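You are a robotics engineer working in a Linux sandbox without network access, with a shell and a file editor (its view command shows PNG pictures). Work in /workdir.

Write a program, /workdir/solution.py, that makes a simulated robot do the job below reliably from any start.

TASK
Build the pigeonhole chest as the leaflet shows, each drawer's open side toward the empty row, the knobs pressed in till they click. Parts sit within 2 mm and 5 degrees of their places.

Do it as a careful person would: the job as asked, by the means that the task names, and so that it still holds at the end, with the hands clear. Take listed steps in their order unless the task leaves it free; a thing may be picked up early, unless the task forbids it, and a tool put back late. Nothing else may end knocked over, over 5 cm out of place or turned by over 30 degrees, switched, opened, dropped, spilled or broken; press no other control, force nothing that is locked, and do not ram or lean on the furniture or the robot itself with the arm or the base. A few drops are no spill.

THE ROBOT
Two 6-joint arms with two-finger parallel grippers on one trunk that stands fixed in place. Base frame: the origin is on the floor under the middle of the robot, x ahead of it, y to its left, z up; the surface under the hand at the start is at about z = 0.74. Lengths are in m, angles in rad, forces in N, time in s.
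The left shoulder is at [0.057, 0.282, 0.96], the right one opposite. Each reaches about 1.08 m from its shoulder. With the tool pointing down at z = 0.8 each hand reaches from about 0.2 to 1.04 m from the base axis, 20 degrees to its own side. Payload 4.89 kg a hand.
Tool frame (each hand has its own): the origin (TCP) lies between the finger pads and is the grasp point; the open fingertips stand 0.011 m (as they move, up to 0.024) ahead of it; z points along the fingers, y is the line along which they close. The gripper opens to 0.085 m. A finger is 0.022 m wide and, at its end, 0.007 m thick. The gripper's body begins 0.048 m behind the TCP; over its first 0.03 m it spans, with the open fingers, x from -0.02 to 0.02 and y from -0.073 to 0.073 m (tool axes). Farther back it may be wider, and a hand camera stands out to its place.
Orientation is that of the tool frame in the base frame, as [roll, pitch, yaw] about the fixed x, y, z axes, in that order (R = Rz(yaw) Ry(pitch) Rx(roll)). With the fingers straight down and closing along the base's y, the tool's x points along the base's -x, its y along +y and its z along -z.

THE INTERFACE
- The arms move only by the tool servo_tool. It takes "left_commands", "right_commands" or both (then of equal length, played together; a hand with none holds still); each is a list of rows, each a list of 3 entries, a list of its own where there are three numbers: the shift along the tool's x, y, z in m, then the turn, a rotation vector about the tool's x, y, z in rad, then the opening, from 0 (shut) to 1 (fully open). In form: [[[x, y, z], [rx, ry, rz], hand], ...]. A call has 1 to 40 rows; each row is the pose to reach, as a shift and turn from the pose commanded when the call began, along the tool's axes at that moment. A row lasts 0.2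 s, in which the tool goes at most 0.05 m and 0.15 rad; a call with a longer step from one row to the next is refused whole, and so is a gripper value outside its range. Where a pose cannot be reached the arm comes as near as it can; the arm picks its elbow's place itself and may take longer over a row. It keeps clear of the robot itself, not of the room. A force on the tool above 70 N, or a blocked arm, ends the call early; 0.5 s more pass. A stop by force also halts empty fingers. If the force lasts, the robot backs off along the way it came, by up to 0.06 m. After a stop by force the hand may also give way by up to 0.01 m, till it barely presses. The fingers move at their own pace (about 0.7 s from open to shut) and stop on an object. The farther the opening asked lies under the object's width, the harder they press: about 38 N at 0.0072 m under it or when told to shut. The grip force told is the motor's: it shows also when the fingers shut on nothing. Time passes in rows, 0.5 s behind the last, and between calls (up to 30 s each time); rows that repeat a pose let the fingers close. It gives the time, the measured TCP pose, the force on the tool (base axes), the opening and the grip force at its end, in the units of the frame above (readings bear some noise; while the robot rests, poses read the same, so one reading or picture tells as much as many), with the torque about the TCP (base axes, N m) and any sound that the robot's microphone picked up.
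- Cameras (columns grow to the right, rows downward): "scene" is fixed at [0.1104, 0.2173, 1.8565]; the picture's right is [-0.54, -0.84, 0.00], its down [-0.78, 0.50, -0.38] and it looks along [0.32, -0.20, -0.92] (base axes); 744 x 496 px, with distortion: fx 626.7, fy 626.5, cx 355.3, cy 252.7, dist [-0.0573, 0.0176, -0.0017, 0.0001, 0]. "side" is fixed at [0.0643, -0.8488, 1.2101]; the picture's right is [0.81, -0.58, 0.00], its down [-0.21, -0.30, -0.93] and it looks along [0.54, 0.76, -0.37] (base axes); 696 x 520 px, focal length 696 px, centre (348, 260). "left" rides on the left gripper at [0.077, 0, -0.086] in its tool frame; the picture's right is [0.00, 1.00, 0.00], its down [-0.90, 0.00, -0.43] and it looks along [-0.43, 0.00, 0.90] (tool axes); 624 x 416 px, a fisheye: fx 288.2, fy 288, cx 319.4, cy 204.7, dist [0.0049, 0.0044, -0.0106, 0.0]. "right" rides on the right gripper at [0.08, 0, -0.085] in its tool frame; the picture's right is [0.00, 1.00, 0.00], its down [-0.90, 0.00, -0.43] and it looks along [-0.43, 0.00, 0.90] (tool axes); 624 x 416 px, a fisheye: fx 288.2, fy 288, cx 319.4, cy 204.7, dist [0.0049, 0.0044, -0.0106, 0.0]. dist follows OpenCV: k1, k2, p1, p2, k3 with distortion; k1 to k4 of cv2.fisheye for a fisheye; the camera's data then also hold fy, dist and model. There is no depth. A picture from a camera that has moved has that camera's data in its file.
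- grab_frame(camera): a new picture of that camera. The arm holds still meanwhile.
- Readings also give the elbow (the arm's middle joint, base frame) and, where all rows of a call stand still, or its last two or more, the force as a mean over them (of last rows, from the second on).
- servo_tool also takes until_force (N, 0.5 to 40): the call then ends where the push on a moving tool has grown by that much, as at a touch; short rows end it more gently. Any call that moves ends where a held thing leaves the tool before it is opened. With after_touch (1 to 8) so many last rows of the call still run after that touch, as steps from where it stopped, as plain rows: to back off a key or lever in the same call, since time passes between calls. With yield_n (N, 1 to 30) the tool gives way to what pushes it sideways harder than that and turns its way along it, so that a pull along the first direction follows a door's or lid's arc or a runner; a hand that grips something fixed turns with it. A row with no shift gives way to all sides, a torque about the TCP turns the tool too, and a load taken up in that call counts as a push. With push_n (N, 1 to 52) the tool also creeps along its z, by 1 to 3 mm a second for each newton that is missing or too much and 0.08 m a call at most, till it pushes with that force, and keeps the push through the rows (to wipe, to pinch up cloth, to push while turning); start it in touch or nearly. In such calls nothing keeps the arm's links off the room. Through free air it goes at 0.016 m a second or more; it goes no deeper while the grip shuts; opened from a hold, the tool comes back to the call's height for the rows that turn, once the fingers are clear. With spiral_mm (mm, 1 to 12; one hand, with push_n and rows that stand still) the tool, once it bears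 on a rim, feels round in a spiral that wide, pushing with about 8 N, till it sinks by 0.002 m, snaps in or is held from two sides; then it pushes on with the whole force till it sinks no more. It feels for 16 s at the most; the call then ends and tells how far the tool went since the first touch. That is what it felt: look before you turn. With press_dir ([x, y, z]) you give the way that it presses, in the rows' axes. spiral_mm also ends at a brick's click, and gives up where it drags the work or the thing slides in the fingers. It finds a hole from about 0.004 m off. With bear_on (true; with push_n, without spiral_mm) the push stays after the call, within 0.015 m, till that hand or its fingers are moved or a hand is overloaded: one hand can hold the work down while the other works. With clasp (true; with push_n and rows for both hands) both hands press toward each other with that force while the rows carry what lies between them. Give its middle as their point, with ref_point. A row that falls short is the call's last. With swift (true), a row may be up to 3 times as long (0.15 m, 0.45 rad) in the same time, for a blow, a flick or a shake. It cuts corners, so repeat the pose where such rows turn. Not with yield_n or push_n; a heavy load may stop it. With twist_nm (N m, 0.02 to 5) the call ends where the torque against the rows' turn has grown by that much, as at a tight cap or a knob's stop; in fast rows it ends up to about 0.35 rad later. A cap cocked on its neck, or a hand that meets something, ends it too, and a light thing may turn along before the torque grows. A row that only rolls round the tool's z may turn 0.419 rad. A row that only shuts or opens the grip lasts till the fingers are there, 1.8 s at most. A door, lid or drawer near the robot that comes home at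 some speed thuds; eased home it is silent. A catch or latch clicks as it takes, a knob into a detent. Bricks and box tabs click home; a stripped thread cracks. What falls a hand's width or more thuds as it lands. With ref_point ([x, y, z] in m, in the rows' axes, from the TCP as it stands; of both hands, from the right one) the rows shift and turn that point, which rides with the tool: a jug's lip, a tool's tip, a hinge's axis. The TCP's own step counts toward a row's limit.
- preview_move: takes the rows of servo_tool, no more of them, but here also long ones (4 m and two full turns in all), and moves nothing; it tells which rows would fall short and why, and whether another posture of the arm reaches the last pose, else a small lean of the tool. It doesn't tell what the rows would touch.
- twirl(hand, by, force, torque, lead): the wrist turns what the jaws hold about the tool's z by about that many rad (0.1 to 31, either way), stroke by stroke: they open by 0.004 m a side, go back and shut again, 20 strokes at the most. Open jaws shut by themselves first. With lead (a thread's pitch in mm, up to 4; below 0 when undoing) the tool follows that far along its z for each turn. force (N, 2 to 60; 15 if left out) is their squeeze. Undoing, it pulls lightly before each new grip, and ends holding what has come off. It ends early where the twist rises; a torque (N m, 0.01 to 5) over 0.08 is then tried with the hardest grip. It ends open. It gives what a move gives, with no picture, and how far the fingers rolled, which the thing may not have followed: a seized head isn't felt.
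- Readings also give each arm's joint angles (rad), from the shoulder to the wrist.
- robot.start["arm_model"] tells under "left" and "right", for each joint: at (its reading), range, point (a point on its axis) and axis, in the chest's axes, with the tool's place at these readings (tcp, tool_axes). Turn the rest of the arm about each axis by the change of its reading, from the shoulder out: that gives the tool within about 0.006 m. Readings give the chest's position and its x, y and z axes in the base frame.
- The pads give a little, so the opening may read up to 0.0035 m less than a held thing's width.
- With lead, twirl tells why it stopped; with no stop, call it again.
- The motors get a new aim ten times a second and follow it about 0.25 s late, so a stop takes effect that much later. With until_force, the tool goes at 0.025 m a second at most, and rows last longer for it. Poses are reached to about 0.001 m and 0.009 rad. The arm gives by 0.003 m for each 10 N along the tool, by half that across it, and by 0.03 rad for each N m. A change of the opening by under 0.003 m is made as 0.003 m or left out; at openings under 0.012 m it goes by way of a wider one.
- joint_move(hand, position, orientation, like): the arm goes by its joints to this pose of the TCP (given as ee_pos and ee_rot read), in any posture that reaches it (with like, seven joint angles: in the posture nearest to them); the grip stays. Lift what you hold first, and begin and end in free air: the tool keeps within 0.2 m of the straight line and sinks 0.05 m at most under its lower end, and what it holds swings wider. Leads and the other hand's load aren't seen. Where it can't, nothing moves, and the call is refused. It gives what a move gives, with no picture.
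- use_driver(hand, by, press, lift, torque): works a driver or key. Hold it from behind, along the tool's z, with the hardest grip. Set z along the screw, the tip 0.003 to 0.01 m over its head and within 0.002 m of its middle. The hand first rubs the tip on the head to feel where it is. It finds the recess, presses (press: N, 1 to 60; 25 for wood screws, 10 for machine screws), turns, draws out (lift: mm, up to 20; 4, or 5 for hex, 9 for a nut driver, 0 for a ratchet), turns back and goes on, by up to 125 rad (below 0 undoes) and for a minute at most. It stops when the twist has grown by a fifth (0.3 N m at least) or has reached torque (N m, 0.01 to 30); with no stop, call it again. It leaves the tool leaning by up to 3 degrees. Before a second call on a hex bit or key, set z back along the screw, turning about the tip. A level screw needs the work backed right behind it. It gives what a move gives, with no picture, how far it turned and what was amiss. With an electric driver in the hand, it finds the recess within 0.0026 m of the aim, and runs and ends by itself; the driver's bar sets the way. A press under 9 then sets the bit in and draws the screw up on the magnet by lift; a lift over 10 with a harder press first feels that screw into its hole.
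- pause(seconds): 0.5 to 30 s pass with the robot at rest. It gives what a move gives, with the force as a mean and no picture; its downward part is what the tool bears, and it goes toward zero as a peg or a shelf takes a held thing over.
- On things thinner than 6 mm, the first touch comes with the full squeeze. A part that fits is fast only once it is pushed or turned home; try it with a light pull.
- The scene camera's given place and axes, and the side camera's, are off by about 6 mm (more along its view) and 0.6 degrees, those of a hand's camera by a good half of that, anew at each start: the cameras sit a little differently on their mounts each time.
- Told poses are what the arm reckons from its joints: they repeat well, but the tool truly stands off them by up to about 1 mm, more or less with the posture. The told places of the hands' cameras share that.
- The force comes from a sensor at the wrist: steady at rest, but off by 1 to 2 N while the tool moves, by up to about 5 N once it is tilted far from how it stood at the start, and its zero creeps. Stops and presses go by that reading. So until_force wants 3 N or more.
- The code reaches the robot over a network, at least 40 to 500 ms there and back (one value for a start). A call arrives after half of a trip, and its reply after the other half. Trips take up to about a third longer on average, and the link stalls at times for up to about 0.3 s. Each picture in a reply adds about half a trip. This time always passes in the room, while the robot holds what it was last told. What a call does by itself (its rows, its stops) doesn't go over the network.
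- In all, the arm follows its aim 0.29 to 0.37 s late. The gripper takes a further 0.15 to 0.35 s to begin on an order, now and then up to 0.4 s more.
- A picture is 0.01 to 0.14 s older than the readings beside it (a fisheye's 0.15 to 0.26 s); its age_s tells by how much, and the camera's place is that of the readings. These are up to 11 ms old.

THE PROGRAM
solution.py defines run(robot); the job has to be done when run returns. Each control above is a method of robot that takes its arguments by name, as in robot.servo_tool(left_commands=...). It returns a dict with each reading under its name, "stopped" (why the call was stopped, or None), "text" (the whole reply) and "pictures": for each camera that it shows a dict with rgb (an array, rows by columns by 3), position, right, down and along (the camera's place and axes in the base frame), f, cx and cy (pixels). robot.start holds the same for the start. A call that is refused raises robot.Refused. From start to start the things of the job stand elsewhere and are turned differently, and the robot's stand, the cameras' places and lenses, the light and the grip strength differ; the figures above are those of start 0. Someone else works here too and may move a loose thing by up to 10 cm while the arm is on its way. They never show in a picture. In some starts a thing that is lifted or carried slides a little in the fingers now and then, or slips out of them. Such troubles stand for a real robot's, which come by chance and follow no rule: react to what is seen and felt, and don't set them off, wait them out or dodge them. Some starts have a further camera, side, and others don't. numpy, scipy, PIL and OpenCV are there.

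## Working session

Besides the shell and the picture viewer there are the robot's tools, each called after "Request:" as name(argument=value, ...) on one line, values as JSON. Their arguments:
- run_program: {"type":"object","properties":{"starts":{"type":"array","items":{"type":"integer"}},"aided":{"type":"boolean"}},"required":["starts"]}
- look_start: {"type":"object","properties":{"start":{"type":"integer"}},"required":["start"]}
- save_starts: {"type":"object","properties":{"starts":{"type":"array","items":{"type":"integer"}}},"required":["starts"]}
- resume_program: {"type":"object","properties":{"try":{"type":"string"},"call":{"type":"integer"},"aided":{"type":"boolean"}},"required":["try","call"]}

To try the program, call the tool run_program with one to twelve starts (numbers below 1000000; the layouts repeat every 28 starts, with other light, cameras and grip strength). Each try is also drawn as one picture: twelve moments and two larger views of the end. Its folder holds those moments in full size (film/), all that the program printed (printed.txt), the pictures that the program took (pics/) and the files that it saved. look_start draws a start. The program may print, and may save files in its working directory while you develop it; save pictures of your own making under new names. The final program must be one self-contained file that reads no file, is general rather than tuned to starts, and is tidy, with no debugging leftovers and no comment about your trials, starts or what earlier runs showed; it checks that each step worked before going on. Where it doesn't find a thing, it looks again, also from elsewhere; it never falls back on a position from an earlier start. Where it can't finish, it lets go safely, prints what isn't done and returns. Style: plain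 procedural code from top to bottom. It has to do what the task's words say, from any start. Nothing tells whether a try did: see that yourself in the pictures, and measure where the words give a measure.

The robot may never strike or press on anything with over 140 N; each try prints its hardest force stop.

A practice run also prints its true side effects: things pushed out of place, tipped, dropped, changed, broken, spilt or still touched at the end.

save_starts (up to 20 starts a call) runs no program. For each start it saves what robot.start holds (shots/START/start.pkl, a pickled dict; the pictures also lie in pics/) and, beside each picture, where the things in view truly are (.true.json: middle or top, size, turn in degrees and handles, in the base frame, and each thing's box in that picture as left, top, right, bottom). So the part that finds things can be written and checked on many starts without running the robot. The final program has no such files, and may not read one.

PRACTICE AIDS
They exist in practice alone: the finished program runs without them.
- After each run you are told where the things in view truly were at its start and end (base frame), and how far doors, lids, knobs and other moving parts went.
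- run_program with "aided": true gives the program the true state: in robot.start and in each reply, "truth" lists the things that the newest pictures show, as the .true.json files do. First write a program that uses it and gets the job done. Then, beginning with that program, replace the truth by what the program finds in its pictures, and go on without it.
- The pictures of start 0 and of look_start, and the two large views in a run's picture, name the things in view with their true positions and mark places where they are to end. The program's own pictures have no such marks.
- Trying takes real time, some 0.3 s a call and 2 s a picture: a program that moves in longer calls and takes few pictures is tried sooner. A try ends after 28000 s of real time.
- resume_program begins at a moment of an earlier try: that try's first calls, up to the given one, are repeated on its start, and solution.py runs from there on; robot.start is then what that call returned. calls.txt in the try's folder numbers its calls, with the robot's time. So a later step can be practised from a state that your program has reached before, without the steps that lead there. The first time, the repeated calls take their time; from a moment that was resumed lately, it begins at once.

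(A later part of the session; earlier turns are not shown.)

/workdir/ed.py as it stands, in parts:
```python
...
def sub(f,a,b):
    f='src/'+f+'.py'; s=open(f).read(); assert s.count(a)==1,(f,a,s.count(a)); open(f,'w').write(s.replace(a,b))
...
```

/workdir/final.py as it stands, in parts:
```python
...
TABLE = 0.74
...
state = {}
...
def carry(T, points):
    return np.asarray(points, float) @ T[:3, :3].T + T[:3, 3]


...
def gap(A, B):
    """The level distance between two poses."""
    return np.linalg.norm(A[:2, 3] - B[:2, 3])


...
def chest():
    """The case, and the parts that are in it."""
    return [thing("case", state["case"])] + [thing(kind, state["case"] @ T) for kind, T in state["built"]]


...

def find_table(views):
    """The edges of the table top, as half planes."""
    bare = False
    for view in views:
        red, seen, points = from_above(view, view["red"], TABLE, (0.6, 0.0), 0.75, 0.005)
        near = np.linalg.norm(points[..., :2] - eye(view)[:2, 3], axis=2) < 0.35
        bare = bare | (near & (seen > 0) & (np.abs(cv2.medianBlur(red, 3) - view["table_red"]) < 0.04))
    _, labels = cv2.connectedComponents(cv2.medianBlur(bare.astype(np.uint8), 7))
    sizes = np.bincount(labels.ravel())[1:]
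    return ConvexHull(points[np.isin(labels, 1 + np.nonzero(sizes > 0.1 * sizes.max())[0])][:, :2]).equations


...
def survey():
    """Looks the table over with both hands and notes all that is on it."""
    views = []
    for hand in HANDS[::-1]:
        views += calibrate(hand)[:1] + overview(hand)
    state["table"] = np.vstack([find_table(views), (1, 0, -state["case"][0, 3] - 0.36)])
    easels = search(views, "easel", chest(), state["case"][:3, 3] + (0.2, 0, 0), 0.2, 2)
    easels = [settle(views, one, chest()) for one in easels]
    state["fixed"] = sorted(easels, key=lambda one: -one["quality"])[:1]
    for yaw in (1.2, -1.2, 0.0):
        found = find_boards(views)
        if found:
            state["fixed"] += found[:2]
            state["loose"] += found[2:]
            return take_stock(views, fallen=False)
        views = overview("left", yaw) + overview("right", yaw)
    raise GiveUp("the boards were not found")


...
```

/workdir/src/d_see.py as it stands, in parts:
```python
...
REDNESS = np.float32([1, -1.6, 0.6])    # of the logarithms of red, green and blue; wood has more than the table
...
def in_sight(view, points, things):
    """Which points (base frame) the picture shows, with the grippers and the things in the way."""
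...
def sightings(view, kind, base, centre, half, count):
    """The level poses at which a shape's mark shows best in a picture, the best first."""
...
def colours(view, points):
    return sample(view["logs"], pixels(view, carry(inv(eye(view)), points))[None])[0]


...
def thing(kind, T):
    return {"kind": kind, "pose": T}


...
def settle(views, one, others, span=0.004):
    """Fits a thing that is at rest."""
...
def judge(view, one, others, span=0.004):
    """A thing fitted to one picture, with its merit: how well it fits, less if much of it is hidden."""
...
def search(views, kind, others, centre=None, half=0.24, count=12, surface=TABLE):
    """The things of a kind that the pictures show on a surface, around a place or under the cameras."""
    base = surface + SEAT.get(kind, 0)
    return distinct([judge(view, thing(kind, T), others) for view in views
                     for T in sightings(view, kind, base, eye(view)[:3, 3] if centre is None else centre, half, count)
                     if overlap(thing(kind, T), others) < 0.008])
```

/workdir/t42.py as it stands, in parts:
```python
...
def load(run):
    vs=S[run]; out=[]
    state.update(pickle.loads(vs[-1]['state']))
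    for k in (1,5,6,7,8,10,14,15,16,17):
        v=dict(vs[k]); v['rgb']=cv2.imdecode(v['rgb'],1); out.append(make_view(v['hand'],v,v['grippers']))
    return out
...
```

```bash
cd /workdir && cat src/d_see.py && cat mkfinal.py && cat ed.py && cat mk.sh
```

```text
# ---------------------------------------------------------------- pictures

REDNESS = np.float32([1, -1.6, 0.6])    # of the logarithms of red, green and blue; wood has more than the table


def camera_pose(picture):
    T = pose(picture["position"])
    T[:3, :3] = Rotation.from_matrix(np.array([picture[a] for a in ("right", "down", "along")]).T).as_matrix()
    return T


def make_view(hand, picture, grippers):
    rgb = np.asarray(picture["rgb"], np.float32)
    logs = np.log(cv2.GaussianBlur(rgb, (0, 0), 0.8) + 4)
    told = camera_pose(picture)
    view = dict(picture, hand=hand, grippers=grippers, told=told, tool=told @ inv(state["mount"][hand]),
                light=(rgb / 255) ** 1.6, logs=logs, red=logs @ REDNESS)
    red, seen, _ = from_above(view, view["red"], TABLE, told[:3, 3], 0.3, 0.005)
    return dict(view, table_red=np.percentile(red[seen > 0], 15) if seen.any() else 0.0)


def eye(view):
    return view["told"] @ state["mount_error"][view["hand"]]


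def pixels(view, points):
    """Where points, given in the camera's frame, show in the fisheye picture."""
    r = np.hypot(points[..., 0], points[..., 1]) + 1e-12
    t = np.arctan2(r, points[..., 2])
    scale = t * np.polyval(np.r_[view["dist"][::-1], 1.0], np.minimum(t, 1.2) ** 2) / r
    return np.stack([view["cx"] + view["f"] * points[..., 0] * scale,
                     view["cy"] + view["fy"] * points[..., 1] * scale], -1)


def in_picture(view, uv, margin=4):
    rows, columns = view["red"].shape
    round_part = np.hypot(uv[..., 0] - view["cx"], uv[..., 1] - view["cy"]) < 1.03 * view["f"] - margin
    return round_part & (uv > margin).all(-1) & (uv < (columns - margin, rows - margin)).all(-1)


def sample(image, uv):
    uv = uv.astype(np.float32)
    return cv2.remap(image, uv[..., 0], uv[..., 1], cv2.INTER_LINEAR, borderMode=cv2.BORDER_REPLICATE)


def hidden(source, points, boxes, grow):
    """Which points a box hides from the source."""
    ray = (points - source)[:, None]
    ray = np.where(np.abs(ray) < 1e-9, 1e-9, ray)
    a, b = (boxes[:, 0] - grow - source) / ray, (boxes[:, 1] + grow - source) / ray
    enter, leave = np.minimum(a, b).max(2), np.maximum(a, b).min(2)
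    return ((enter < leave) & (enter < 1) & (enter > 0)).any(1)


def unhidden(view, points, things):
    """Which points (base frame) none of the things hides from the camera."""
    seen = np.ones(len(points), bool)
    for one in things:
        back = inv(one["pose"])
        seen[seen] = ~hidden((back @ eye(view))[:3, 3], carry(back, points[seen]), SHAPES[one["kind"]]["boxes"], -2e-4)
    return seen


def in_sight(view, points, things):
    """Which points (base frame) the picture shows, with the grippers and the things in the way."""
    seen = in_picture(view, pixels(view, carry(inv(eye(view)), points)))
    for hand, (T, opening) in view["grippers"].items():
        boxes = gripper_boxes(opening)[:-2 if hand == view["hand"] else None]
        seen[seen] = ~hidden((inv(T) @ eye(view))[:3, 3], carry(inv(T), points[seen]), boxes, (0.0015, 0.0005, 0.0015))
    return seen & unhidden(view, points, things)


# ---------------------------------------------------------------- fitting shapes to the edges in pictures

def knob_edges(source):
    """The outline of a knob as seen from a point in its own frame and, from near by, its rims too."""
    across, side = np.hypot(*source[1:]), np.arctan2(source[2], source[1])
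    edges = []
    for (u, r), (u2, r2) in zip(KNOB_PROFILE[1:-1], KNOB_PROFILE[2:]):
        if r != 0.005 and (u, r) != (0.015, 0.004):
            edges.append(ring(0, 0, 1000 * u, 1000 * r, int(3600 * r))[:, [2, 0, 1, 5, 3, 4]])
        grazing = (r + (r2 - r) * (source[0] - u) / (u2 - u)) / across if u2 > u else 1.0
        for a in side + np.arccos(grazing) * np.array([-1, 1]) if abs(grazing) < 1 else ():
            ends = [1000 * np.array([x, y * np.cos(a), y * np.sin(a)]) for x, y in ((u, r), (u2, r2))]
            edges.append(edge(*ends, 1.2))
    edges = np.vstack(edges)
    back = source - edges[:, :3]
    back /= np.linalg.norm(back, axis=1, keepdims=True)
    beyond = 0.025 if np.linalg.norm(source) > 0.21 else 0.0
    path = edges[:, None, :3] + np.arange(-beyond, 0.025, 0.0005)[:, None] * back[:, None]
    radius = np.interp(path[..., 0], *KNOB_PROFILE.T, left=0, right=0)
    return edges[(np.hypot(path[..., 1], path[..., 2]) > radius - 0.00015).all(1)]


def outline(view, parts, others, whole=False):
    """The edge points of some parts that a picture shows (or would show whole), in the frame of the first part."""
    edges = []
    for part in parts:
        own, T = SHAPES[part["kind"]]["edges"], inv(parts[0]["pose"]) @ part["pose"]
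        if part["kind"] == "knob":
            own = knob_edges((inv(part["pose"]) @ eye(view))[:3, 3])
        edges.append(np.hstack([carry(T, own[:, :3]), own[:, 3:] @ T[:3, :3].T]))
    edges = np.vstack(edges)
    points = carry(parts[0]["pose"], edges[:, :3])
    return edges[unhidden(view, points, parts) if whole else in_sight(view, points, parts + others)]


def crossings(view, edges, T, reach):
    """For edge points posed in the camera's frame: pixels, normals, and the contrast along each normal."""
    uv = pixels(view, carry(T, edges[:, :3]))
    along = pixels(view, carry(T, edges[:, :3] + 1e-4 * edges[:, 3:])) - uv
    along /= np.linalg.norm(along, axis=1, keepdims=True) + 1e-12
    normal = along[:, ::-1] * (-1, 1)
    steps = np.arange(-4 * reach - 3, 4 * reach + 4) / 4
    centre = uv[:, None] + steps[:, None] * normal[:, None]
    light = sum(sample(view["light"], centre + k * along[:, None]) for k in (-1, 0, 1)) / 3
    level = gaussian_filter1d(light.sum(2), 20, axis=1, mode="nearest")[:, 3:-3]
    return uv, normal, np.linalg.norm(light[:, 6:] - light[:, :-6], axis=2) / (level + 0.05) ** 0.6


def nearest_edge(contrast, reach):
    """How many pixels off the best edge lies on each normal, and how far to trust it."""
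    steps = np.arange(-4 * reach, 4 * reach + 1) / 4
    peaks = np.pad((contrast[:, 1:-1] >= contrast[:, :-2]) & (contrast[:, 1:-1] > contrast[:, 2:]), ((0, 0), (1, 1)))
    merit = peaks * contrast / (contrast + 0.15) * np.exp(-(steps / reach) ** 2)
    best = merit.argmax(1)
    top = contrast[np.arange(len(best)), best] * (merit.max(1) > 0)
    mass = np.maximum(contrast - 0.7 * top[:, None], 0) * (np.abs(steps - steps[best, None]) < 1.3)
    return mass @ steps / (mass.sum(1) + 1e-9), np.clip((top - 0.025) / 0.08, 0, 1)


def slopes(view, edges, posed, x, normal):
    """How many pixels each edge point moves along its normal for each of the unknowns."""
    shifted = [pixels(view, carry(posed(x + 1e-5 * e, view), edges[:, :3])) for e in np.eye(len(x) + 1)[:, 1:]]
    return np.stack([((uv - shifted[0]) * normal).sum(1) / 1e-5 for uv in shifted[1:]], 1)


def sweep(sights, posed, x, spans):
    """The unknowns, among all within the spans, that lay the most edge points on edges."""
    rates = [slopes(v, e, posed, x, crossings(v, e, posed(x, v), 1)[1]) for v, e in sights]
    pace = 1.3 / (np.sqrt((np.vstack(rates) ** 2).mean(0)) + 1e-9)
    axes = [np.linspace(-s, s, 2 * min(int(np.ceil(s / p)), 14) + 1) for s, p in zip(spans, pace)]
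    trials = np.stack(np.meshgrid(*axes), -1).reshape(-1, len(x))
    votes = np.zeros(len(trials))
    for (view, edges), rate in zip(sights, rates):
        reach = int(min((np.abs(rate) @ spans).max(), 60)) + 2
        contrast = crossings(view, edges, posed(x, view), reach)[2]
        merit = gaussian_filter1d(contrast / (contrast + 0.1), 2, axis=1)
        for row, r in zip(merit, rate):
            votes += row[np.clip(4 * (trials @ r + reach) + 0.5, 0, 8 * reach).astype(int)]
    votes *= 1 - 0.02 * ((trials / (spans + 1e-9)) ** 2).sum(1)
    return x + trials[votes.argmax()]


def polish(sights, posed, x, spread, reaches=(4, 3, 2, 2)):
    """Refines the unknowns. Also returns the share of the edge points that then lie on an edge."""
    for reach in reaches:
        rates, offs, trusts = [], [], []
        for view, edges in sights:
            _, normal, contrast = crossings(view, edges, posed(x, view), reach)
            off, trust = nearest_edge(contrast, reach)
            rates, offs, trusts = rates + [slopes(view, edges, posed, x, normal)], offs + [off], trusts + [trust]
        rate, off, trust = np.vstack(rates), np.concatenate(offs), np.concatenate(trusts)
        step = np.zeros(len(x))
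        for scale in np.geomspace(reach, reach / 5, 6):
            weight = trust / (1 + ((off - rate @ step) / scale) ** 2)
            step = np.linalg.solve(rate.T * weight @ rate + np.diag(spread ** -2.0),
                                   rate.T * weight @ off - x / spread ** 2)
        x = x + step
    on_edge = np.minimum(2 * trust, 1) * (np.abs(off - rate @ step) < 0.8)
    return x, float(np.mean(np.minimum(on_edge, np.minimum(np.roll(on_edge, 1), np.roll(on_edge, 2)))))


def fit(views, parts, others, spans, spread):
    """The first part's pose that suits the pictures, and how well. Spans and spread go by its own axes."""
    T, quality = parts[0]["pose"], 0.0
    spans, spread = np.array(spans, float), np.array(spread, float)
    sights = [(view, outline(view, parts, others)) for view in views]
    sights = [(view, edges) for view, edges in sights if len(edges) > 12]
    if not sights:
        return T, quality

    def posed(x, view):
        return inv(eye(view)) @ T @ pose(x[:3], x[3:])

    x = sweep(sights, posed, np.zeros(6), spans) if spans.any() else np.zeros(6)
    x, quality = polish(sights, posed, x, spread)
    return T @ pose(x[:3], x[3:]), quality


# ---------------------------------------------------------------- searching the table

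LYING = ("drawer on its back", "drawer on its side")
TIPPED = {"drawer on its back": "drawer", "drawer on its side": "drawer", "drawer on its front": "drawer on its back"}
STANDING = ("strip on its edge", "knob on its head")
SEAT = {"shelf": 0.006, "upright": 0.006, "knob": 0.01}    # how high a part's origin lies over what it rests on
TOPS = {"case": TABLE + 0.076, "rack": TABLE + 0.025, "block": TABLE + 0.014}
KNOB_RESTS = ((0.01, 0.0), (0.0107, 0.267))    # height and dip
RESTING = (0.01, 0.01, 0.0003, 0.002, 0.002, 0.1)
RACK_SLOTS = [pose((0, y, 0.006)) for y in (-0.06, -0.02, 0.02, 0.06)]


def from_above(view, image, height, centre, half, cell):
    """A picture laid out on a level plane: rows go along x, columns along y. Also where it is valid."""
    xs, ys = (c + np.arange(-half, half + cell / 2, cell) for c in centre[:2])
    points = np.stack(np.broadcast_arrays(xs[:, None], ys[None], height), -1)
    uv = pixels(view, carry(inv(eye(view)), points))
    few = points[::4, ::4]
    seen = in_sight(view, few.reshape(-1, 3), []).reshape(few.shape[:2]).astype(np.uint8)
    seen = cv2.resize(cv2.erode(seen, np.ones((3, 3))), points.shape[1::-1], interpolation=cv2.INTER_NEAREST)
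    return sample(image, uv), seen.astype(np.float32), points


def edge_field(logs):
    """Edge strength by twice the direction across the edge (two channels), and the rise in redness (two more)."""
    gx, gy = (cv2.Sobel(logs, cv2.CV_32F, k, 1 - k) / 8 for k in (0, 1))
    xx, yy, xy = (gx * gx).sum(2), (gy * gy).sum(2), (gx * gy).sum(2)
    rise = np.dstack([gx @ REDNESS, gy @ REDNESS])
    return np.dstack([np.dstack([xx - yy, 2 * xy]) / (xx + yy + 0.003)[..., None],
                      rise / (np.linalg.norm(rise, axis=2, keepdims=True) + 0.02)])


def stencil(edges, yaw, cell):
    """Level edge points, which have the wood to their left, as a kernel for edge_field."""
    points = carry(flat(0, 0, 0, yaw), edges[:, :3])[:, :2] / cell
    size = int(np.abs(points).max()) + 4
    a = np.arctan2(edges[:, 4], edges[:, 3]) + yaw + np.pi / 2
    kernel = np.zeros((2 * size + 1, 2 * size + 1, 4), np.float32)
    np.add.at(kernel, tuple(np.round(points + size).astype(int).T),
              np.c_[np.cos(2 * a), np.sin(2 * a), np.cos(a), np.sin(a)])
    return cv2.GaussianBlur(kernel, (0, 0), 0.8) / len(edges)


def sightings(view, kind, base, centre, half, count):
    """The level poses at which a shape's mark shows best in a picture, the best first."""
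    edges = SHAPES[kind]["mark"]
    size = np.linalg.norm(edges[:, :2], axis=1).max()
    cell = np.clip(size / 25, 0.0015, 0.003)
    widest = np.pi if kind in ("knob",) + LYING else {"easel": 0.4, "knob on its head": 0.1}.get(kind, np.pi / 2)
    yaws = np.arange(-widest, widest, 2 * cell / size)
    logs, seen, points = from_above(view, view["logs"], base + edges[0, 2], centre, half + size, cell)
    field = edge_field(logs) * seen[..., None]
    scores = []
    for yaw in yaws:
        kernel = stencil(edges, yaw, cell)
        scores.append(sum(cv2.filter2D(field[..., k], -1, kernel[..., k], borderType=cv2.BORDER_CONSTANT)
                          for k in range(2 if kind == "case" or base > TABLE + 0.012 else 4)))
    which, score = np.argmax(scores, 0), np.max(scores, 0)
    score[np.abs(points[..., :2] - centre[:2]).max(2) > half] = 0
    rows, columns = np.nonzero((score == cv2.dilate(score, np.ones((9, 9)))) & (score > 0.08))
    order = np.argsort(-score[rows, columns])[:count]
    return [flat(*points[r, c, :2], base, yaws[which[r, c]]) for r, c in zip(rows[order], columns[order])]


def colours(view, points):
    return sample(view["logs"], pixels(view, carry(inv(eye(view)), points))[None])[0]


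def redness(view, points, others):
    """How much redder than the table those points are that show."""
    shown = in_sight(view, points, others)
    return np.median(colours(view, points)[shown] @ REDNESS) - view["table_red"] if shown.any() else 0.0


def behind(source, points, surface):
    """Where the rays through points meet a level surface."""
    return source + (points - source) * (surface + 0.001 - source[2]) / (points[:, 2:] - source[2])


def thing(kind, T):
    return {"kind": kind, "pose": T}


def name(one):
    """What a thing is, however it lies."""
    return one["kind"].split()[0]


def support(one):
    """The height of the surface that a part rests on: the table, or a thing that it has fallen onto."""
    return min(TABLE, *TOPS.values(), key=lambda z: abs(z + SEAT.get(one["kind"], 0) - one["pose"][2, 3]))


def distance_to(things, points):
    """How far each point lies from the footprints of the things."""
    least = np.full(len(points), 1.0)
    for one in things:
        corners = carry(inv(level_frame(one["pose"])) @ one["pose"], SHAPES[one["kind"]]["boxes"].reshape(-1, 3))
        footprint = np.array([[np.r_[corners.min(0)[:2], -1], np.r_[corners.max(0)[:2], 1]]])
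        least = np.minimum(least, -depth_in(footprint, carry(inv(level_frame(one["pose"])), points)))
    return least


def overlap(one, others):
    """How far the middle line of a thing reaches into the others."""
    ends = SHAPES[one["kind"]]["boxes"][:, :, 0]
    points = carry(one["pose"], np.outer(np.linspace(ends.min(), ends.max(), 9), (1, 0, 0)))
    tops = [carry(other["pose"], SHAPES[other["kind"]]["edges"][:, :3])[:, 2].max() for other in others]
    return -distance_to([other for other, top in zip(others, tops) if top > support(one) + 0.003], points).min()


def has_colour(view, one, others):
    """Whether a thing has the red or the pale wood where it should, and a strip on its edge bare table beside it."""
    kind, T, top = one["kind"], one["pose"], SHAPES[one["kind"]]["mark"][:, :3]
    if kind in LYING:
        front, back = (redness(view, carry(T, top * (0.02, 0.8, 1) + (x, 0, 0)), others) for x in (0.031, -0.033))
        return front > max(0.11, back + 0.03)
    if kind == "strip on its edge" and support(one) == TABLE:
        for flank in (carry(T, top * (0.9, 0, 0) + (0, y, 0)) for y in (-0.027, 0.027)):
            if in_sight(view, flank, others).mean() < 0.4 or redness(view, flank, others) > 0.08:
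                return False
    least, most = {"drawer": (0.11, 1), "drawer on its front": (0.02, 0.13)}.get(kind, (-1, 1))
    if name(one) == "strip":
        least = 0.13 if support(one) == TABLE else 0.19
    return least < redness(view, carry(T, top * (0.7, 0.5, 1)), others) < most


def pallor(logs, surface):
    """What sets pale wood apart: from the table more red, which may be overexposed; from other wood more blue."""
    return logs @ (REDNESS + 0.06) + 0.06 * (logs[:, 0] > np.log(255)) if surface == TABLE else logs[:, 2] / 4


def likeness(view, knob, others):
    """How well a patch of pale wood on a bare surface fills a knob's outline, and no more than that."""
    T, source, surface = knob["pose"], eye(view)[:3, 3], support(knob)
    if knob["kind"] in STANDING:
        T = T @ pose((0, 0, 0.007), (0, -np.pi / 2, 0))
    ray = T[:3, 3] - source
    axes = np.linalg.svd(ray[None])[2][1:]
    grid = np.array(list(product(np.arange(-0.03, 0.03, 0.002), repeat=2)))
    outside = np.min([np.linalg.norm(grid - u * axes @ T[:3, 0], axis=1) - r
                      for u, r in ((0.001, 0.0095), (0.012, 0.0058), (0.0185, 0.004))], axis=0)
    points = T[:3, 3] + grid @ axes
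    inner, outer = points[outside < -0.0015], points[np.abs(outside - 0.0045) < 0.0015]
    shows = in_sight(view, inner, others)
    bare = [in_sight(view, behind(source, p, surface), others) for p in (inner, outer)]
    if shows.sum() < 20 or bare[1].sum() < 15:
        return 0.0
    inner, outer = inner[shows], outer[bare[1]]
    wood, ground = (pallor(colours(view, p), surface) for p in (inner, outer))
    step = np.median(wood) - np.median(ground)
    divide = np.median(ground) + 0.45 * step
    plausible = redness(view, inner, []) < 0.16 and (surface > TABLE or redness(view, outer, []) < 0.09)
    seen = min(shows.mean() / 0.8, 1) * min(0.6 + 0.6 * bare[0].mean(), 1) * min(0.5 + bare[1].mean(), 1)
    return plausible * seen * (wood > divide).mean() * (ground < divide).mean() * np.clip(step / 0.04 - 0.5, 0, 1)


def settle(views, one, others, span=0.004):
    """Fits a thing that is at rest."""
    kind, T = one["kind"], one["pose"]
    size = np.linalg.norm(SHAPES[kind]["mark"][:, :2], axis=1).max()
    spans = (span, 0.04 if kind == "easel" else span, 0, 0, 0, min(span / size, 0.3))
    spread = RESTING
    starts = [T, T @ flat(0, 0, 0, np.pi / 2)] if kind in ("drawer", "drawer on its front") else [T]
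    if kind == "knob":
        spread = (0.01, 0.01, 0.0005, 0.001, 0.008, 0.2)
        starts = [flat(*T[:2, 3], support(one) + z, yaw_of(T)) @ pose(vector=(0, dip, 0)) for z, dip in KNOB_RESTS]
    T, quality = max((fit(views, [thing(kind, S)], others, spans, spread) for S in starts), key=lambda f: f[1])
    if kind == "knob":
        T, quality = fit(views, [thing(kind, T)], others, np.zeros(6), spread)
    return dict(thing(kind, T), quality=quality)


def judge(view, one, others, span=0.004):
    """A thing fitted to one picture, with its merit: how well it fits, less if much of it is hidden."""
    seen = settle([view], one, others, span)
    showing = len(outline(view, [seen], others)) / len(outline(view, [seen], [], whole=True))
    if name(one) == "knob":
        merit = likeness(view, seen, others) * min(0.6 + 0.6 * seen["quality"], 1)
    else:
        merit = seen["quality"] * min(showing / 0.7, 1) * has_colour(view, seen, others)
    doubt = {"drawer on its front": 0.75}.get(one["kind"], 1 if one["kind"] == name(one) else 0.9)
    return dict(seen, showing=showing, merit=merit * doubt)


def distinct(found):
    """The surest of the finds that overlap, the surest first."""
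    kept = []
    for one in sorted(found, key=lambda f: -f["merit"]):
        if one["merit"] > 0.35 and overlap(one, kept) < -0.002:
            kept.append(one)
    return kept


def search(views, kind, others, centre=None, half=0.24, count=12, surface=TABLE):
    """The things of a kind that the pictures show on a surface, around a place or under the cameras."""
    base = surface + SEAT.get(kind, 0)
    return distinct([judge(view, thing(kind, T), others) for view in views
                     for T in sightings(view, kind, base, eye(view)[:3, 3] if centre is None else centre, half, count)
                     if overlap(thing(kind, T), others) < 0.008])
import glob,re,py_compile,sys
src=''.join(open(f).read() for f in sorted(glob.glob('src/*.py')))
out=[l for l in src.split('\n') if not re.match(r'\s*(if .*: )?note\(',l)]
text='\n'.join(out).rstrip('\n')+'\n'
assert 'note(' not in text
name=sys.argv[1] if len(sys.argv)>1 else 'solution.py'
open(name,'w').write(text); py_compile.compile(name,doraise=True)
print(len(out),'lines; longest',max(map(len,out)))
import re
def sub(f,a,b):
    f='src/'+f+'.py'; s=open(f).read(); assert s.count(a)==1,(f,a,s.count(a)); open(f,'w').write(s.replace(a,b))
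def cut(f,name,new):
    f='src/'+f+'.py'; s=open(f).read()
    i=s.index('def %s('%name); j=re.search(r'\n\n\n',s[i:]); j=i+j.start() if j else len(s.rstrip())
    open(f,'w').write(s[:i]+new.strip('\n')+s[j:] if new else s[:i]+s[j+3:])
cd /workdir; cat src/*.py dbg.py $1 > solution.py; python -m py_compile solution.py
```

```bash
cd /workdir && cat > p1.py <<'EOF'
from ed import *
sub('e_scene','''    easels = search(views, "easel", chest(), state["case"][:3, 3] + (0.2, 0, 0), 0.2, 2)
    easels = [settle(views, one, chest()) for one in easels]
    state["fixed"] = sorted(easels, key=lambda one: -one["quality"])[:1]
''','''    state["fixed"] = find_easel(views)
''')
sub('e_scene','''def find_table(views):''','''def covered(views, easel):
    """The share of the lower half of an easel's face where the pictures show something other than the table."""
    face = carry(easel["pose"], [(0.156 * t, y, 0.252 * t + 0.004)
                                 for t in (0.05, 0.2, 0.35, 0.5) for y in np.linspace(-0.2, 0.2, 15)])
    red = np.concatenate([(colours(view, face) @ REDNESS - view["table_red"])[in_sight(view, face, chest())]
                          for view in views])
    return (red > 0.05).sum() / max(len(red), 1)


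def find_easel(views):
    """The easel that holds the leaflet behind the case, if the pictures show it."""
    found = [judge(view, thing("easel", T), chest()) for view in views
             for T in sightings(view, "easel", TABLE, state["case"][:3, 3] + (0.2, 0, 0), 0.2, 3)]
    found = [settle(views, one, chest()) for one in found if one["merit"] > 0.25]
    return sorted(found, key=lambda one: -one["quality"] * covered(views, one) ** 2)[:1]


def find_table(views):''')
EOF
python p1.py; grep -n 'a {\|a upright\|GiveUp(\|Mishap(' src/*.py; cat lib.py; sh mk.sh; cat > t43.py <<'EOF'
from t42 import *
for run in sorted(S)[int(sys.argv[1])::4]:
    views=load(run); t=time.time(); old=[o for o in state['fixed'] if o['kind']=='easel'][0]
    e=find_easel(views)[0]
    print(run,'%.0fs'%(time.time()-t),'old(%.0f,%.0f)'%tuple(1000*old['pose'][:2,3]),'new(%.0f,%.0f) q%.2f c%.2f'%(*1000*e['pose'][:2,3],e['quality'],covered(views,e)), 'DIFF' if gap(old['pose'],e['pose'])>0.02 else '',flush=True)
EOF
nproc; (python t43.py 0 & python t43.py 1 & python t43.py 2 & python t43.py 3 & wait) | sort
```

```text
src/a_head.py:22:class GiveUp(Exception):
src/a_head.py:26:class Mishap(Exception):
src/e_scene.py:185:    raise GiveUp("the case was not found")
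src/e_scene.py:212:    raise GiveUp("the case was lost from sight")
src/e_scene.py:325:    raise GiveUp("the boards were not found")
src/e_scene.py:388:            raise Mishap("the drawer is not as it was seen before")
src/f_work.py:122:        raise Mishap("the part slipped out of the fingers")
src/f_work.py:128:    raise Mishap(reason)
src/g_fit.py:102:            raise Mishap("the knob has turned in the fingers")
src/g_fit.py:110:    raise Mishap("the part could not be lined up")
src/g_fit.py:158:    raise Mishap("the part would not go in")
src/g_fit.py:184:            raise Mishap("the part is not in its place")
src/g_fit.py:187:    raise GiveUp("a " + kind + " does not sit right")
src/g_fit.py:218:                raise Mishap("no such part is in sight")
src/g_fit.py:224:                    raise Mishap("there is no room for the fingers")
src/g_fit.py:250:    raise GiveUp("a " + kind + " could not be fitted")
import pickle,glob,time,sys
src=''.join(open(f).read() for f in sorted(glob.glob('/workdir/src/*.py')))
exec(compile(src,'all','exec'),globals())
from dev import tile
def note(*a): pass
STARTS=[28,29,30,31,32,35,37,41,46,47,49,50]
def survey(s):
    sh,st,pp=pickle.load(open(f'/workdir/runs/008_start{s}/shots.pkl','rb'))
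    state['read']=st
    state['mount']={h:inv(measured(h))@camera_pose(pp[h]) for h in HANDS}
    state['mount_error']={h:np.eye(4) for h in HANDS}
    try: state['mount_error']=pickle.load(open(f'/workdir/cal/{s}.pkl','rb'))
    except Exception: pass
    return [dict(make_view(x[1],x[2],{x[1]:(camera_pose(x[2])@inv(state['mount'][x[1]]),0.085)}),name=x[0]) for x in sh],st['truth']
def true(truth,name):
    return [flat(*t['centre'][:2],t['foot_top_z'][0],np.radians(t['yaw'])) for t in truth if name in t['name']]
def draw(view,items,s=2,crop=None):
    im=cv2.resize(view['rgb'][...,::-1],None,fx=s,fy=s,interpolation=cv2.INTER_CUBIC); U=[]
    for P,col in items:
        uv=pixels(view,carry(inv(eye(view)),P)); U.append(uv)
        for u in uv: cv2.circle(im,(int(round(((u[0]+.5)*s-.5)*16)),int(round(((u[1]+.5)*s-.5)*16))),14,col,-1,cv2.LINE_AA,4)
    if crop:
        U=np.vstack(U); a=np.clip(U.min(0)-crop,0,None).astype(int)*s; b=(U.max(0)+crop).astype(int)*s; im=im[a[1]:b[1],a[0]:b[0]]
    return im
def shown(view,parts,others=[]): return carry(parts[0]['pose'],outline(view,parts,others)[:,:3])
def fmt(a,k=1e3,f='%6.1f'): return ' '.join(f%(v*k) for v in a)
def ray(view,uv):
    x=(np.array(uv,float)-(view['cx'],view['cy']))/(view['f'],view['fy']); td=np.linalg.norm(x); t=td
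    for _ in range(9): t=td/np.polyval(np.r_[view['dist'][::-1],1.0],t*t)
    return eye(view)[:3,3],eye(view)[:3,:3]@np.r_[x/td*np.sin(t),np.cos(t)]
def hit(view,uv,k,val):
    p,d=ray(view,uv); return p+d*(val-p[k])/d[k]
_cache={}
def V(run,k):
    """view k of a run folder prefix; also restores the state of that moment"""
    if run not in _cache:
        f=(glob.glob(f'/workdir/runs/{run}/views.pkl') or sorted(glob.glob(f'/workdir/runs/{run}*/views.pkl')))[-1]; _cache.clear(); _cache[run]=pickle.load(open(f,'rb'))
    v=dict(_cache[run][k]); state.update(pickle.loads(v['state'])); v['rgb']=cv2.imdecode(v['rgb'],1)
    return make_view(v['hand'],v,v.get('grippers') or {v['hand']:(v['tool'],v['opening'])})
2
021_start121 10s old(833,-114) new(833,-114) q0.54 c1.00 
021_start126 11s old(685,-125) new(685,-125) q0.61 c0.88 
021_start127 10s old(671,-37) new(670,-37) q0.37 c1.00 
021_start130 12s old(684,-71) new(684,-77) q0.37 c1.00 
021_start131 10s old(792,-55) new(792,-55) q0.58 c1.00 
021_start132 11s old(842,-48) new(842,-56) q0.59 c1.00 
021_start134 12s old(742,-4) new(742,-4) q0.52 c1.00 
021_start135 11s old(741,3) new(741,4) q0.68 c1.00 
021_start136 12s old(839,-102) new(839,-102) q0.75 c0.99 
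021_start137 10s old(741,3) new(741,3) q0.73 c1.00 
021_start138 11s old(781,-43) new(781,-43) q0.67 c1.00 
021_start139 12s old(790,13) new(790,13) q0.56 c1.00 
022_start140 11s old(733,19) new(733,20) q0.59 c1.00 
022_start141 12s old(841,-49) new(841,-49) q0.83 c1.00 
022_start142 10s old(674,20) new(674,20) q0.33 c1.00 
022_start143 13s old(843,-47) new(843,-47) q0.66 c1.00 
022_start144 10s old(741,-56) new(741,-47) q0.42 c1.00 
022_start145 11s old(714,81) new(714,80) q0.42 c1.00 
022_start146 10s old(740,-17) new(740,-17) q0.49 c1.00 
022_start147 11s old(887,108) new(887,108) q0.79 c0.95 
022_start148 10s old(741,99) new(741,99) q0.60 c1.00 
022_start149 10s old(833,-112) new(833,-112) q0.80 c1.00 
022_start150 12s old(840,72) new(840,72) q0.66 c1.00 
022_start151 10s old(841,-2) new(841,-2) q0.82 c1.00 
023_start152 10s old(841,-2) new(841,-3) q0.67 c0.99 
023_start153 12s old(842,-47) new(842,-47) q0.86 c0.99 
023_start154 11s old(684,-125) new(684,-134) q0.60 c1.00 
023_start155 11s old(669,-38) new(669,-38) q0.61 c1.00 
023_start156 10s old(770,47) new(770,56) q0.57 c1.00 
023_start157 10s old(740,100) new(740,100) q0.67 c1.00 
023_start158 12s old(684,-82) new(684,-82) q0.58 c1.00 
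023_start159 10s old(791,-55) new(791,-55) q0.77 c1.00 
023_start160 11s old(841,-48) new(841,-48) q0.72 c1.00 
023_start161 9s old(892,2) new(892,2) q0.78 c1.00 
023_start162 12s old(742,3) new(742,-4) q0.79 c1.00 
023_start163 11s old(743,4) new(743,4) q0.60 c1.00 
035_start164 11s old(839,-101) new(839,-101) q0.74 c1.00 
035_start165 10s old(741,-2) new(741,-1) q0.45 c1.00 
035_start166 10s old(782,-44) new(782,-44) q0.62 c0.99 
035_start167 12s old(791,9) new(791,9) q0.90 c0.99 
035_start168 10s old(689,254) new(734,20) q0.41 c0.99 DIFF
035_start169 12s old(840,-49) new(840,-49) q0.86 c1.00 
035_start170 10s old(672,31) new(672,31) q0.38 c1.00 
035_start171 12s old(843,-56) new(843,-54) q0.80 c1.00 
035_start172 10s old(740,-48) new(740,-55) q0.64 c1.00 
035_start173 9s old(714,82) new(714,82) q0.50 c0.99 
035_start174 9s old(739,-16) new(739,-15) q0.49 c1.00 
035_start175 6s old(888,109) new(888,109) q0.74 c1.00 
```

```bash
cd /workdir && cat src/a_head.py src/b_move.py src/c_shapes.py
```

```text
"""Builds the pigeonhole chest: shelves, uprights, edge strips, drawers, knobs."""
from functools import lru_cache
from itertools import product

import cv2
import numpy as np
from scipy.ndimage import gaussian_filter1d, minimum_filter1d
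from scipy.optimize import least_squares
from scipy.spatial import ConvexHull
from scipy.spatial.transform import Rotation

TABLE = 0.74
UP = np.array([0.0, 0.0, 1.0])
QUARTERS = np.arange(4) * np.pi / 2
HANDS = ("left", "right")
SHOULDER = {"left": np.array([0.06, 0.42, 0.96]), "right": np.array([0.06, -0.42, 0.96])}
FULL_OPENING = 0.085

state = {}


class GiveUp(Exception):
    """The job cannot go on."""


class Mishap(Exception):
    """A step went wrong, and can be tried again after a new look."""


class Rethink(Exception):
    """A close look calls for another plan."""


# ---------------------------------------------------------------- poses (4 x 4 matrices)

def turn(vector):
    return Rotation.from_rotvec(vector).as_matrix()


def pose(place=(0, 0, 0), vector=(0, 0, 0)):
    T = np.eye(4)
    T[:3, :3], T[:3, 3] = turn(vector), place
    return T


def flat(x, y, z, yaw=0.0):
    return pose((x, y, z), (0, 0, yaw))


def inv(T):
    return np.linalg.inv(T)


def carry(T, points):
    return np.asarray(points, float) @ T[:3, :3].T + T[:3, 3]


def twist(T):
    """The six numbers that pose() makes T of."""
    return np.r_[T[:3, 3], Rotation.from_matrix(T[:3, :3]).as_rotvec()]


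def yaw_of(T):
    """The turn about the vertical, told by the y axis, which suits a leaning hand as well."""
    return np.arctan2(-T[0, 1], T[1, 1])


def wrap(angle):
    return (angle + np.pi) % (2 * np.pi) - np.pi


def gap(A, B):
    """The level distance between two poses."""
    return np.linalg.norm(A[:2, 3] - B[:2, 3])


def level_frame(T):
    return flat(*T[:3, 3], yaw_of(T))


def raised(T, dz):
    return pose((0, 0, dz)) @ T


def half_turns(T):
    return [T, T @ flat(0, 0, 0, np.pi)]


def tool(place, yaw, lean=0.0):
    """A hand pointing down, its camera looking toward yaw; a lean above 0 swings the fingers that way."""
    return pose(place, (0, 0, yaw)) @ pose(vector=(0, np.pi - lean, 0))


# ---------------------------------------------------------------- moving

def take_readings(reply):
    state["read"] = reply
    state["heard"] += reply["text"].partition("heard:")[2].partition("\n")[0]
    return reply


def reading(hand, what):
    return np.array(state["read"][hand + "_" + what], float)


def measured(hand):
    T = pose(reading(hand, "ee_pos"))
    T[:3, :3] = Rotation.from_euler("xyz", reading(hand, "ee_rot")).as_matrix()
    return T


def heading(hand, place):
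    """The direction of the arm's plane when the wrist stands over a place."""
    dx, dy = place[:2] - SHOULDER[hand][:2]
    side = np.arcsin(min(0.133 / np.hypot(dx, dy), 1.0))
    return np.arctan2(dy, dx) + (side if hand == "left" else -side)


def wrist_of(T):
    return T[:3, 3] - 0.242 * T[:3, 2]


def wrist_turn(hand, T):
    """About how far the last joint stands from the middle of its range."""
    return wrap(yaw_of(T) - heading(hand, wrist_of(T)))


def first_wrist_joint(hand, T):
    a = heading(hand, wrist_of(T))
    across = np.array([-np.sin(a), np.cos(a), 0.0])
    axis = np.cross(T[:3, 2], across)
    return wrist_of(T) - 0.1 * axis / np.linalg.norm(axis) + across * (0.133 if hand == "left" else -0.133)


def slack(hand, T):
    """How much reach the arm has left at a pose, in m."""
    return 0.817 - np.linalg.norm(first_wrist_joint(hand, T) - SHOULDER[hand])


def reachable(hand, T):
    """Whether the arm is neither stretched out nor folded up at a pose, nor its last joint at an end."""
    unfolded = np.linalg.norm((first_wrist_joint(hand, T) - SHOULDER[hand])[:2]) > 0.17
    return unfolded and slack(hand, T) > 0.012 and abs(wrist_turn(hand, T)) < 2.85


def arm_balls(hand, T):
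    """Balls along the arm when the tool is at a pose: the middle and the radius of each."""
    shoulder, joint, a = SHOULDER[hand], first_wrist_joint(hand, T), heading(hand, wrist_of(T))
    inward = 0.135 * np.array([np.sin(a), -np.cos(a), 0.0]) * (1 if hand == "left" else -1)
    span = np.linalg.norm(joint - shoulder)
    bend = np.arccos(min((0.425 ** 2 - 0.392 ** 2 + span ** 2) / (2 * 0.425 * span), 1.0))
    elbow = shoulder + turn(bend * np.array([np.sin(a), -np.cos(a), 0.0])) @ (joint - shoulder) * 0.425 / span
    chain = [shoulder, shoulder + inward, elbow + inward, elbow, joint, joint + inward, wrist_of(T)]
    chain += list(carry(T, [(0, 0, -0.1), (0.08, 0, -0.1), (0, 0, -0.07), (0, 0, 0.01)]))
    balls = np.c_[chain, (0.08, 0.085, 0.075, 0.07, 0.06, 0.06, 0.06, 0.055, 0.035, 0.07, 0.03)]
    return np.linspace(balls[:-1], balls[1:], 7).reshape(-1, 4)


def apart(hand, T, other):
    """How far an arm at a pose stays from the other arm's balls."""
    own = arm_balls(hand, T)
    return (np.linalg.norm(own[:, None, :3] - other[:, :3], axis=2) - own[:, 3:] - other[:, 3]).min()


def within_reach(hand, T):
    """The pose, drawn toward the shoulder or pushed away from it as far as it has to be."""
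    for _ in range(6):
        a = heading(hand, wrist_of(T))
        ahead = np.array([np.cos(a), np.sin(a), 0.0])
        near = (first_wrist_joint(hand, T) - SHOULDER[hand]) @ ahead
        T = pose(ahead * (max(0.16 - near, 0) - max(0.015 - slack(hand, T), 0))) @ T
    return T


def leaned_to_reach(hand, T):
    """The pose, leaned outward about the grasp point as far as it has to be."""
    a = heading(hand, T[:3, 3])
    for _ in range(30):
        if slack(hand, T) > 0.011:
            break
        T = T.copy()
        T[:3, :3] = turn(0.02 * np.array([np.sin(a), -np.cos(a), 0.0])) @ T[:3, :3]
    return T


def line(hand, A, B, step=0.04):
    """Poses from A to B, turning the way round that the last joint allows."""
    yaws = [heading(hand, wrist_of(T)) + wrist_turn(hand, T) for T in (A, B)]
    if gap(A, B) < 0.02 and abs(wrap(yaws[1] - yaws[0])) < 0.3:
        yaws[1] = yaws[0] + wrap(yaws[1] - yaws[0])
    rest = [turn((0, 0, -yaw)) @ T[:3, :3] for yaw, T in zip(yaws, (A, B))]
    swing = Rotation.from_matrix(rest[0].T @ rest[1]).as_rotvec()
    angle = np.hypot(yaws[1] - yaws[0], np.linalg.norm(swing))
    count = int(max(np.linalg.norm(B[:3, 3] - A[:3, 3]) / step, angle / min(0.11, 10 * step))) + 1
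    poses = []
    for t in np.arange(1, count + 1) / count:
        T = pose(A[:3, 3] + t * (B[:3, 3] - A[:3, 3]), (0, 0, yaws[0] + t * (yaws[1] - yaws[0])))
        T[:3, :3] = T[:3, :3] @ rest[0] @ turn(t * swing)
        poses.append(T)
    return poses


def play(hand, poses, **options):
    """Sends poses as rows. Returns why the arm stopped early, or None."""
    for first in range(0, len(poses), 40):
        back = inv(state["aim"][hand])
        part = poses[first:first + 40]
        rows = [twist(back @ T) for T in part]
        rows = [[row[:3].tolist(), row[3:].tolist(), state["grip"][hand] / FULL_OPENING] for row in rows]
        reply = take_readings(state["robot"].servo_tool(**{hand + "_commands": rows}, **options))
        now = measured(hand)
        off = np.abs(twist(inv(now) @ part[-1]))
        free = np.linalg.norm(reading(hand, "wrist_force")) < 2.0
        drifted = free and (off[:3].max() > 0.0015 or off[3:].max() > 0.012)
        short = "out of reach" in reply["text"]
        state["aim"][hand] = now if reply["stopped"] or drifted or short or "push_n" in options else part[-1]
        if reply["stopped"] or (short and off[:3].max() > 0.004):
            return reply["stopped"] or "out of reach"
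    return None


def move(hand, *goals, step=0.04, rest=0, **options):
    """Straight lines through the goals, then so many rows at rest."""
    poses, last = [], state["aim"][hand]
    for goal in goals:
        goal = leaned_to_reach(hand, goal)
        poses += line(hand, last, goal, step)
        last = goal
    return play(hand, poses + [last] * rest, **options)


def set_grip(hand, width):
    """Asks for an opening, waits for the fingers and returns the opening they have."""
    state["grip"][hand] = float(np.clip(width, 0.0, FULL_OPENING))
    play(hand, [state["aim"][hand]] * 3)
    return float(reading(hand, "grip_width"))


def fingertip(width):
    """How far the fingertips stand ahead of the grasp point at an opening."""
    return np.sqrt(0.0572 ** 2 - (width / 2 - 0.0062) ** 2) - 0.0328


# ---------------------------------------------------------------- shapes (given in mm, kept in m)

def box(x, y, z):
    """Low and high corner; a single number is a half width."""
    return np.array([a if isinstance(a, tuple) else (-a, a) for a in (x, y, z)], float).T / 1000


def edge(a, b, spacing=3.0):
    """Points along an edge, each with the edge's direction."""
    a, b = np.array(a, float), np.array(b, float)
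    length = np.linalg.norm(b - a)
    count = max(int(length / spacing), 1)
    t = (np.arange(count)[:, None] + 1) / (count + 1)
    return np.hstack([(a + t * (b - a)) / 1000, np.tile((b - a) / length, (count, 1))])


def frame(x, y, z, spacing=3.0):
    corners = [(-x, -y, z), (x, -y, z), (x, y, z), (-x, y, z)]
    return [edge(corners[k - 1], corners[k], spacing) for k in range(4)]


def posts(x, y, low, high, spacing=5.0):
    return [edge((i * x, j * y, low), (i * x, j * y, high), spacing) for i in (-1, 1) for j in (-1, 1)]


def ring(x, y, z, radius, count=12):
    a = np.arange(count) * 2 * np.pi / count
    points = np.c_[x + radius * np.cos(a), y + radius * np.sin(a), z + 0 * a] / 1000
    return np.c_[points, np.sin(a), -np.cos(a), 0 * a]


def depth_in(boxes, points):
    """How deep points lie in the nearest box; below 0 outside."""
    q = np.abs(points[:, None] - boxes.mean(1)) - (boxes[:, 1] - boxes[:, 0]) / 2
    return -(np.linalg.norm(np.maximum(q, 0), axis=2) + np.minimum(q.max(2), 0)).min(1)


def case_shape():
    boxes = [box(108, 99, (0, 6)), box(108, (86, 99), (0, 76)), box((95, 108), 99, (0, 76))]
    boxes += [box(x, (81, 86), (0, 76)) for x in (27.5, (34.5, 108), (-108, -34.5))]
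    boxes += [box((90, 95), y, (0, 76)) for y in (24.5, (31.5, 99), (-99, -31.5))]
    boxes += [box((x - 3, x + 3), (87, 93), (76, 85)) for x in (-75, 75)]
    edges = frame(108, 99, 76, 4.0) + posts(108, 99, 0, 76)
    for s in (-1, 1):
        edges += [edge((a, s * 81, 76), (b, s * 81, 76), 4.0) for a, b in ((-90, -34.5), (-27.5, 27.5), (34.5, 90))]
        edges += [edge((s * 90, a, 76), (s * 90, b, 76), 4.0) for a, b in ((-81, -31.5), (-24.5, 24.5), (31.5, 81))]
    for side in (-3.5, 3.5):
        edges += posts(31 + side, 81, 30, 76, 8.0) + posts(90, 28 + side, 30, 76, 8.0)
    return boxes + [-b[::-1] * (1, 1, -1) for b in boxes], edges


def board_shape(half, slot, slot_z):
    solid_z = (0, 35) if slot_z[0] else (35, 70)
    spans = ((-half, -slot - 3.5), (3.5 - slot, slot - 3.5), (slot + 3.5, half))
    boxes = [box(half, 3, solid_z)] + [box(x, 3, (0, 70)) for x in spans]
    edges = []
    for a, b in spans if slot_z[0] else [(-half, half)]:
        edges += [e + ((a + b) / 2000, 0, 0, 0, 0, 0) for e in frame((b - a) / 2, 3, 70, 2.0)]
    for a, b in [(-half, half)] if slot_z[0] else spans:
        edges += [edge((a, y, 0), (b, y, 0), 3.0) for y in (-3, 3)]
    return boxes, edges + posts(half, 3, 0, 70) + posts(slot - 3.5, 3, *slot_z) + posts(slot + 3.5, 3, *slot_z)


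def strip_shape():
    edges = frame(108, 9, 10) + frame(108, 9, 0, 6.0) + [ring(x, 0, 10, 3.6) for x in (-75, 75)]
    return [box(108, 9, (0, 10))], edges


def edgewise_shape():
    """A strip that stands on its edge."""
    return [box(108, 5, (0, 18))], frame(108, 5, 18) + frame(108, 5, 0, 6.0)


def drawer_shape():
    edges = frame(27.5, 24.5, 70) + frame(27.5, 24.5, 62) + posts(27.5, 24.5, 2, 70) + [ring(0, 0, 70, 4.2)]
    return [box(27.5, 24.5, (0, 70))], edges


def lying_shape(half_width, height):
    """A drawer that lies with its front toward x."""
    plate = [edge((27, half_width, height), (27, -half_width, height))] + posts(27, half_width, 2, height)[2:]
    return [box(35, half_width, (0, height))], frame(35, half_width, height) + posts(35, half_width, 2, height) + plate


def overturned_shape():
    """A drawer that stands on its front."""
    return [box(24.5, 27.5, (0, 70))], frame(24.5, 27.5, 70) + frame(24.5, 27.5, 8) + posts(24.5, 27.5, 2, 70)


def block_shape():
    holes = [ring(x, y, 14, 4.5) for x in (-48, 0, 48) for y in (-24, 24)]
    return [box(75, 45, (0, 14))], frame(75, 45, 14) + holes


def rack_shape():
    return [box(55, 85, (0, 25))], [edge((-55, y, 25), (55, y, 25)) for y in (-85, 85)]


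def easel_shape():
    """The leaflet on its stand: the origin is the middle of its foot, and it leans back along x."""
    boxes = [box((k * 15.7, 192), 213, (0, k * 25.2 + 25.2)) for k in range(10)]
    sides = [edge((-1, y, 2), (156, y, 254), 10) for y in (-210, 210)]
    return boxes, [edge((-1, 210, 2), (-1, -210, 2), 6)] + sides


KNOB_PROFILE = np.array([(-7, 0), (-7, 7), (-4, 10), (4, 10), (9, 5), (15, 7), (15, 4), (22, 4), (22, 0)]) / 1000


def knob_shape():
    """The origin is the middle of the head; x points to the peg. The edges are its outline from above."""
    corners = [(1000 * u, -1000 * r, 0) for u, r in KNOB_PROFILE[1:-1]]
    corners += [(u, -r, 0) for u, r, _ in corners[::-1]]
    boxes = [box((-7, 4), 7, 7), box((4, 15), 4, 4), box((15, 22), 2.8, 2.8)]
    return boxes, [edge(corners[k - 1], corners[k], 1.5) for k in range(len(corners))]


def headstand_shape():
    """A knob that stands on its head."""
    rims = [ring(0, 0, z, radius, 4 * radius) * (1, 1, 1, -1, -1, 1) for z, radius in ((11, 10), (22, 7), (29, 4))]
    return [box(7, 7, (0, 11)), box(4.9, 4.9, (11, 22)), box(2.8, 2.8, (22, 29))], rims


def finish(boxes, edges):
    """A shape. Its mark, by which it is searched for, are the level edges as high as the first one."""
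    edges = np.vstack(edges)
    mark = edges[(np.abs(edges[:, 2] - edges[0, 2]) < 1e-6) & (edges[:, 5] == 0)]
    return {"boxes": np.array([np.sort(b, axis=0) for b in boxes]), "edges": edges, "mark": mark}


SHAPES = {
    "case": finish(*case_shape()),
    "shelf": finish(*board_shape(94, 31, (35, 70))),
    "upright": finish(*board_shape(85, 28, (0, 35))),
    "strip": finish(*strip_shape()),
    "strip on its edge": finish(*edgewise_shape()),
    "drawer": finish(*drawer_shape()),
    "drawer on its back": finish(*lying_shape(27.5, 49)),
    "drawer on its side": finish(*lying_shape(24.5, 55)),
    "drawer on its front": finish(*overturned_shape()),
    "knob": finish(*knob_shape()),
    "knob on its head": finish(*headstand_shape()),
    "block": finish(*block_shape()),
    "rack": finish(*rack_shape()),
    "easel": finish(*easel_shape()),
}


def gripper_boxes(width):
    """The gripper at an opening, in the tool frame."""
    g, tip = 500 * width, 1000 * fingertip(width)
    knuckle = 62 + 11 * width / FULL_OPENING
    side = [box(11, (g, g + 8), (tip - 6, tip)), box(11, (g, g + 13), (tip - 44, tip - 6)),
            box(14, (g, g + 31), (tip - 56, tip - 44)), box(20, (g / 2 + 4, g + 20), (tip - 66, tip - 46)),
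            box(15, (g / 2 + 4, (g + 31 + knuckle) / 2), (tip - 72, tip - 56)),
            box(20, (g / 4 + 4, knuckle), (-100, tip - 72))]
    body = [box(20, 38, (-100, -63)), box(38, 38, (-160, -90)),
            box((60, 97), 22, (-118, -80)), box((-58, -30), 22, (-110, -78))]
    return np.array(side + [np.sort(b * (1, -1, 1), axis=0) for b in side] + body)
```

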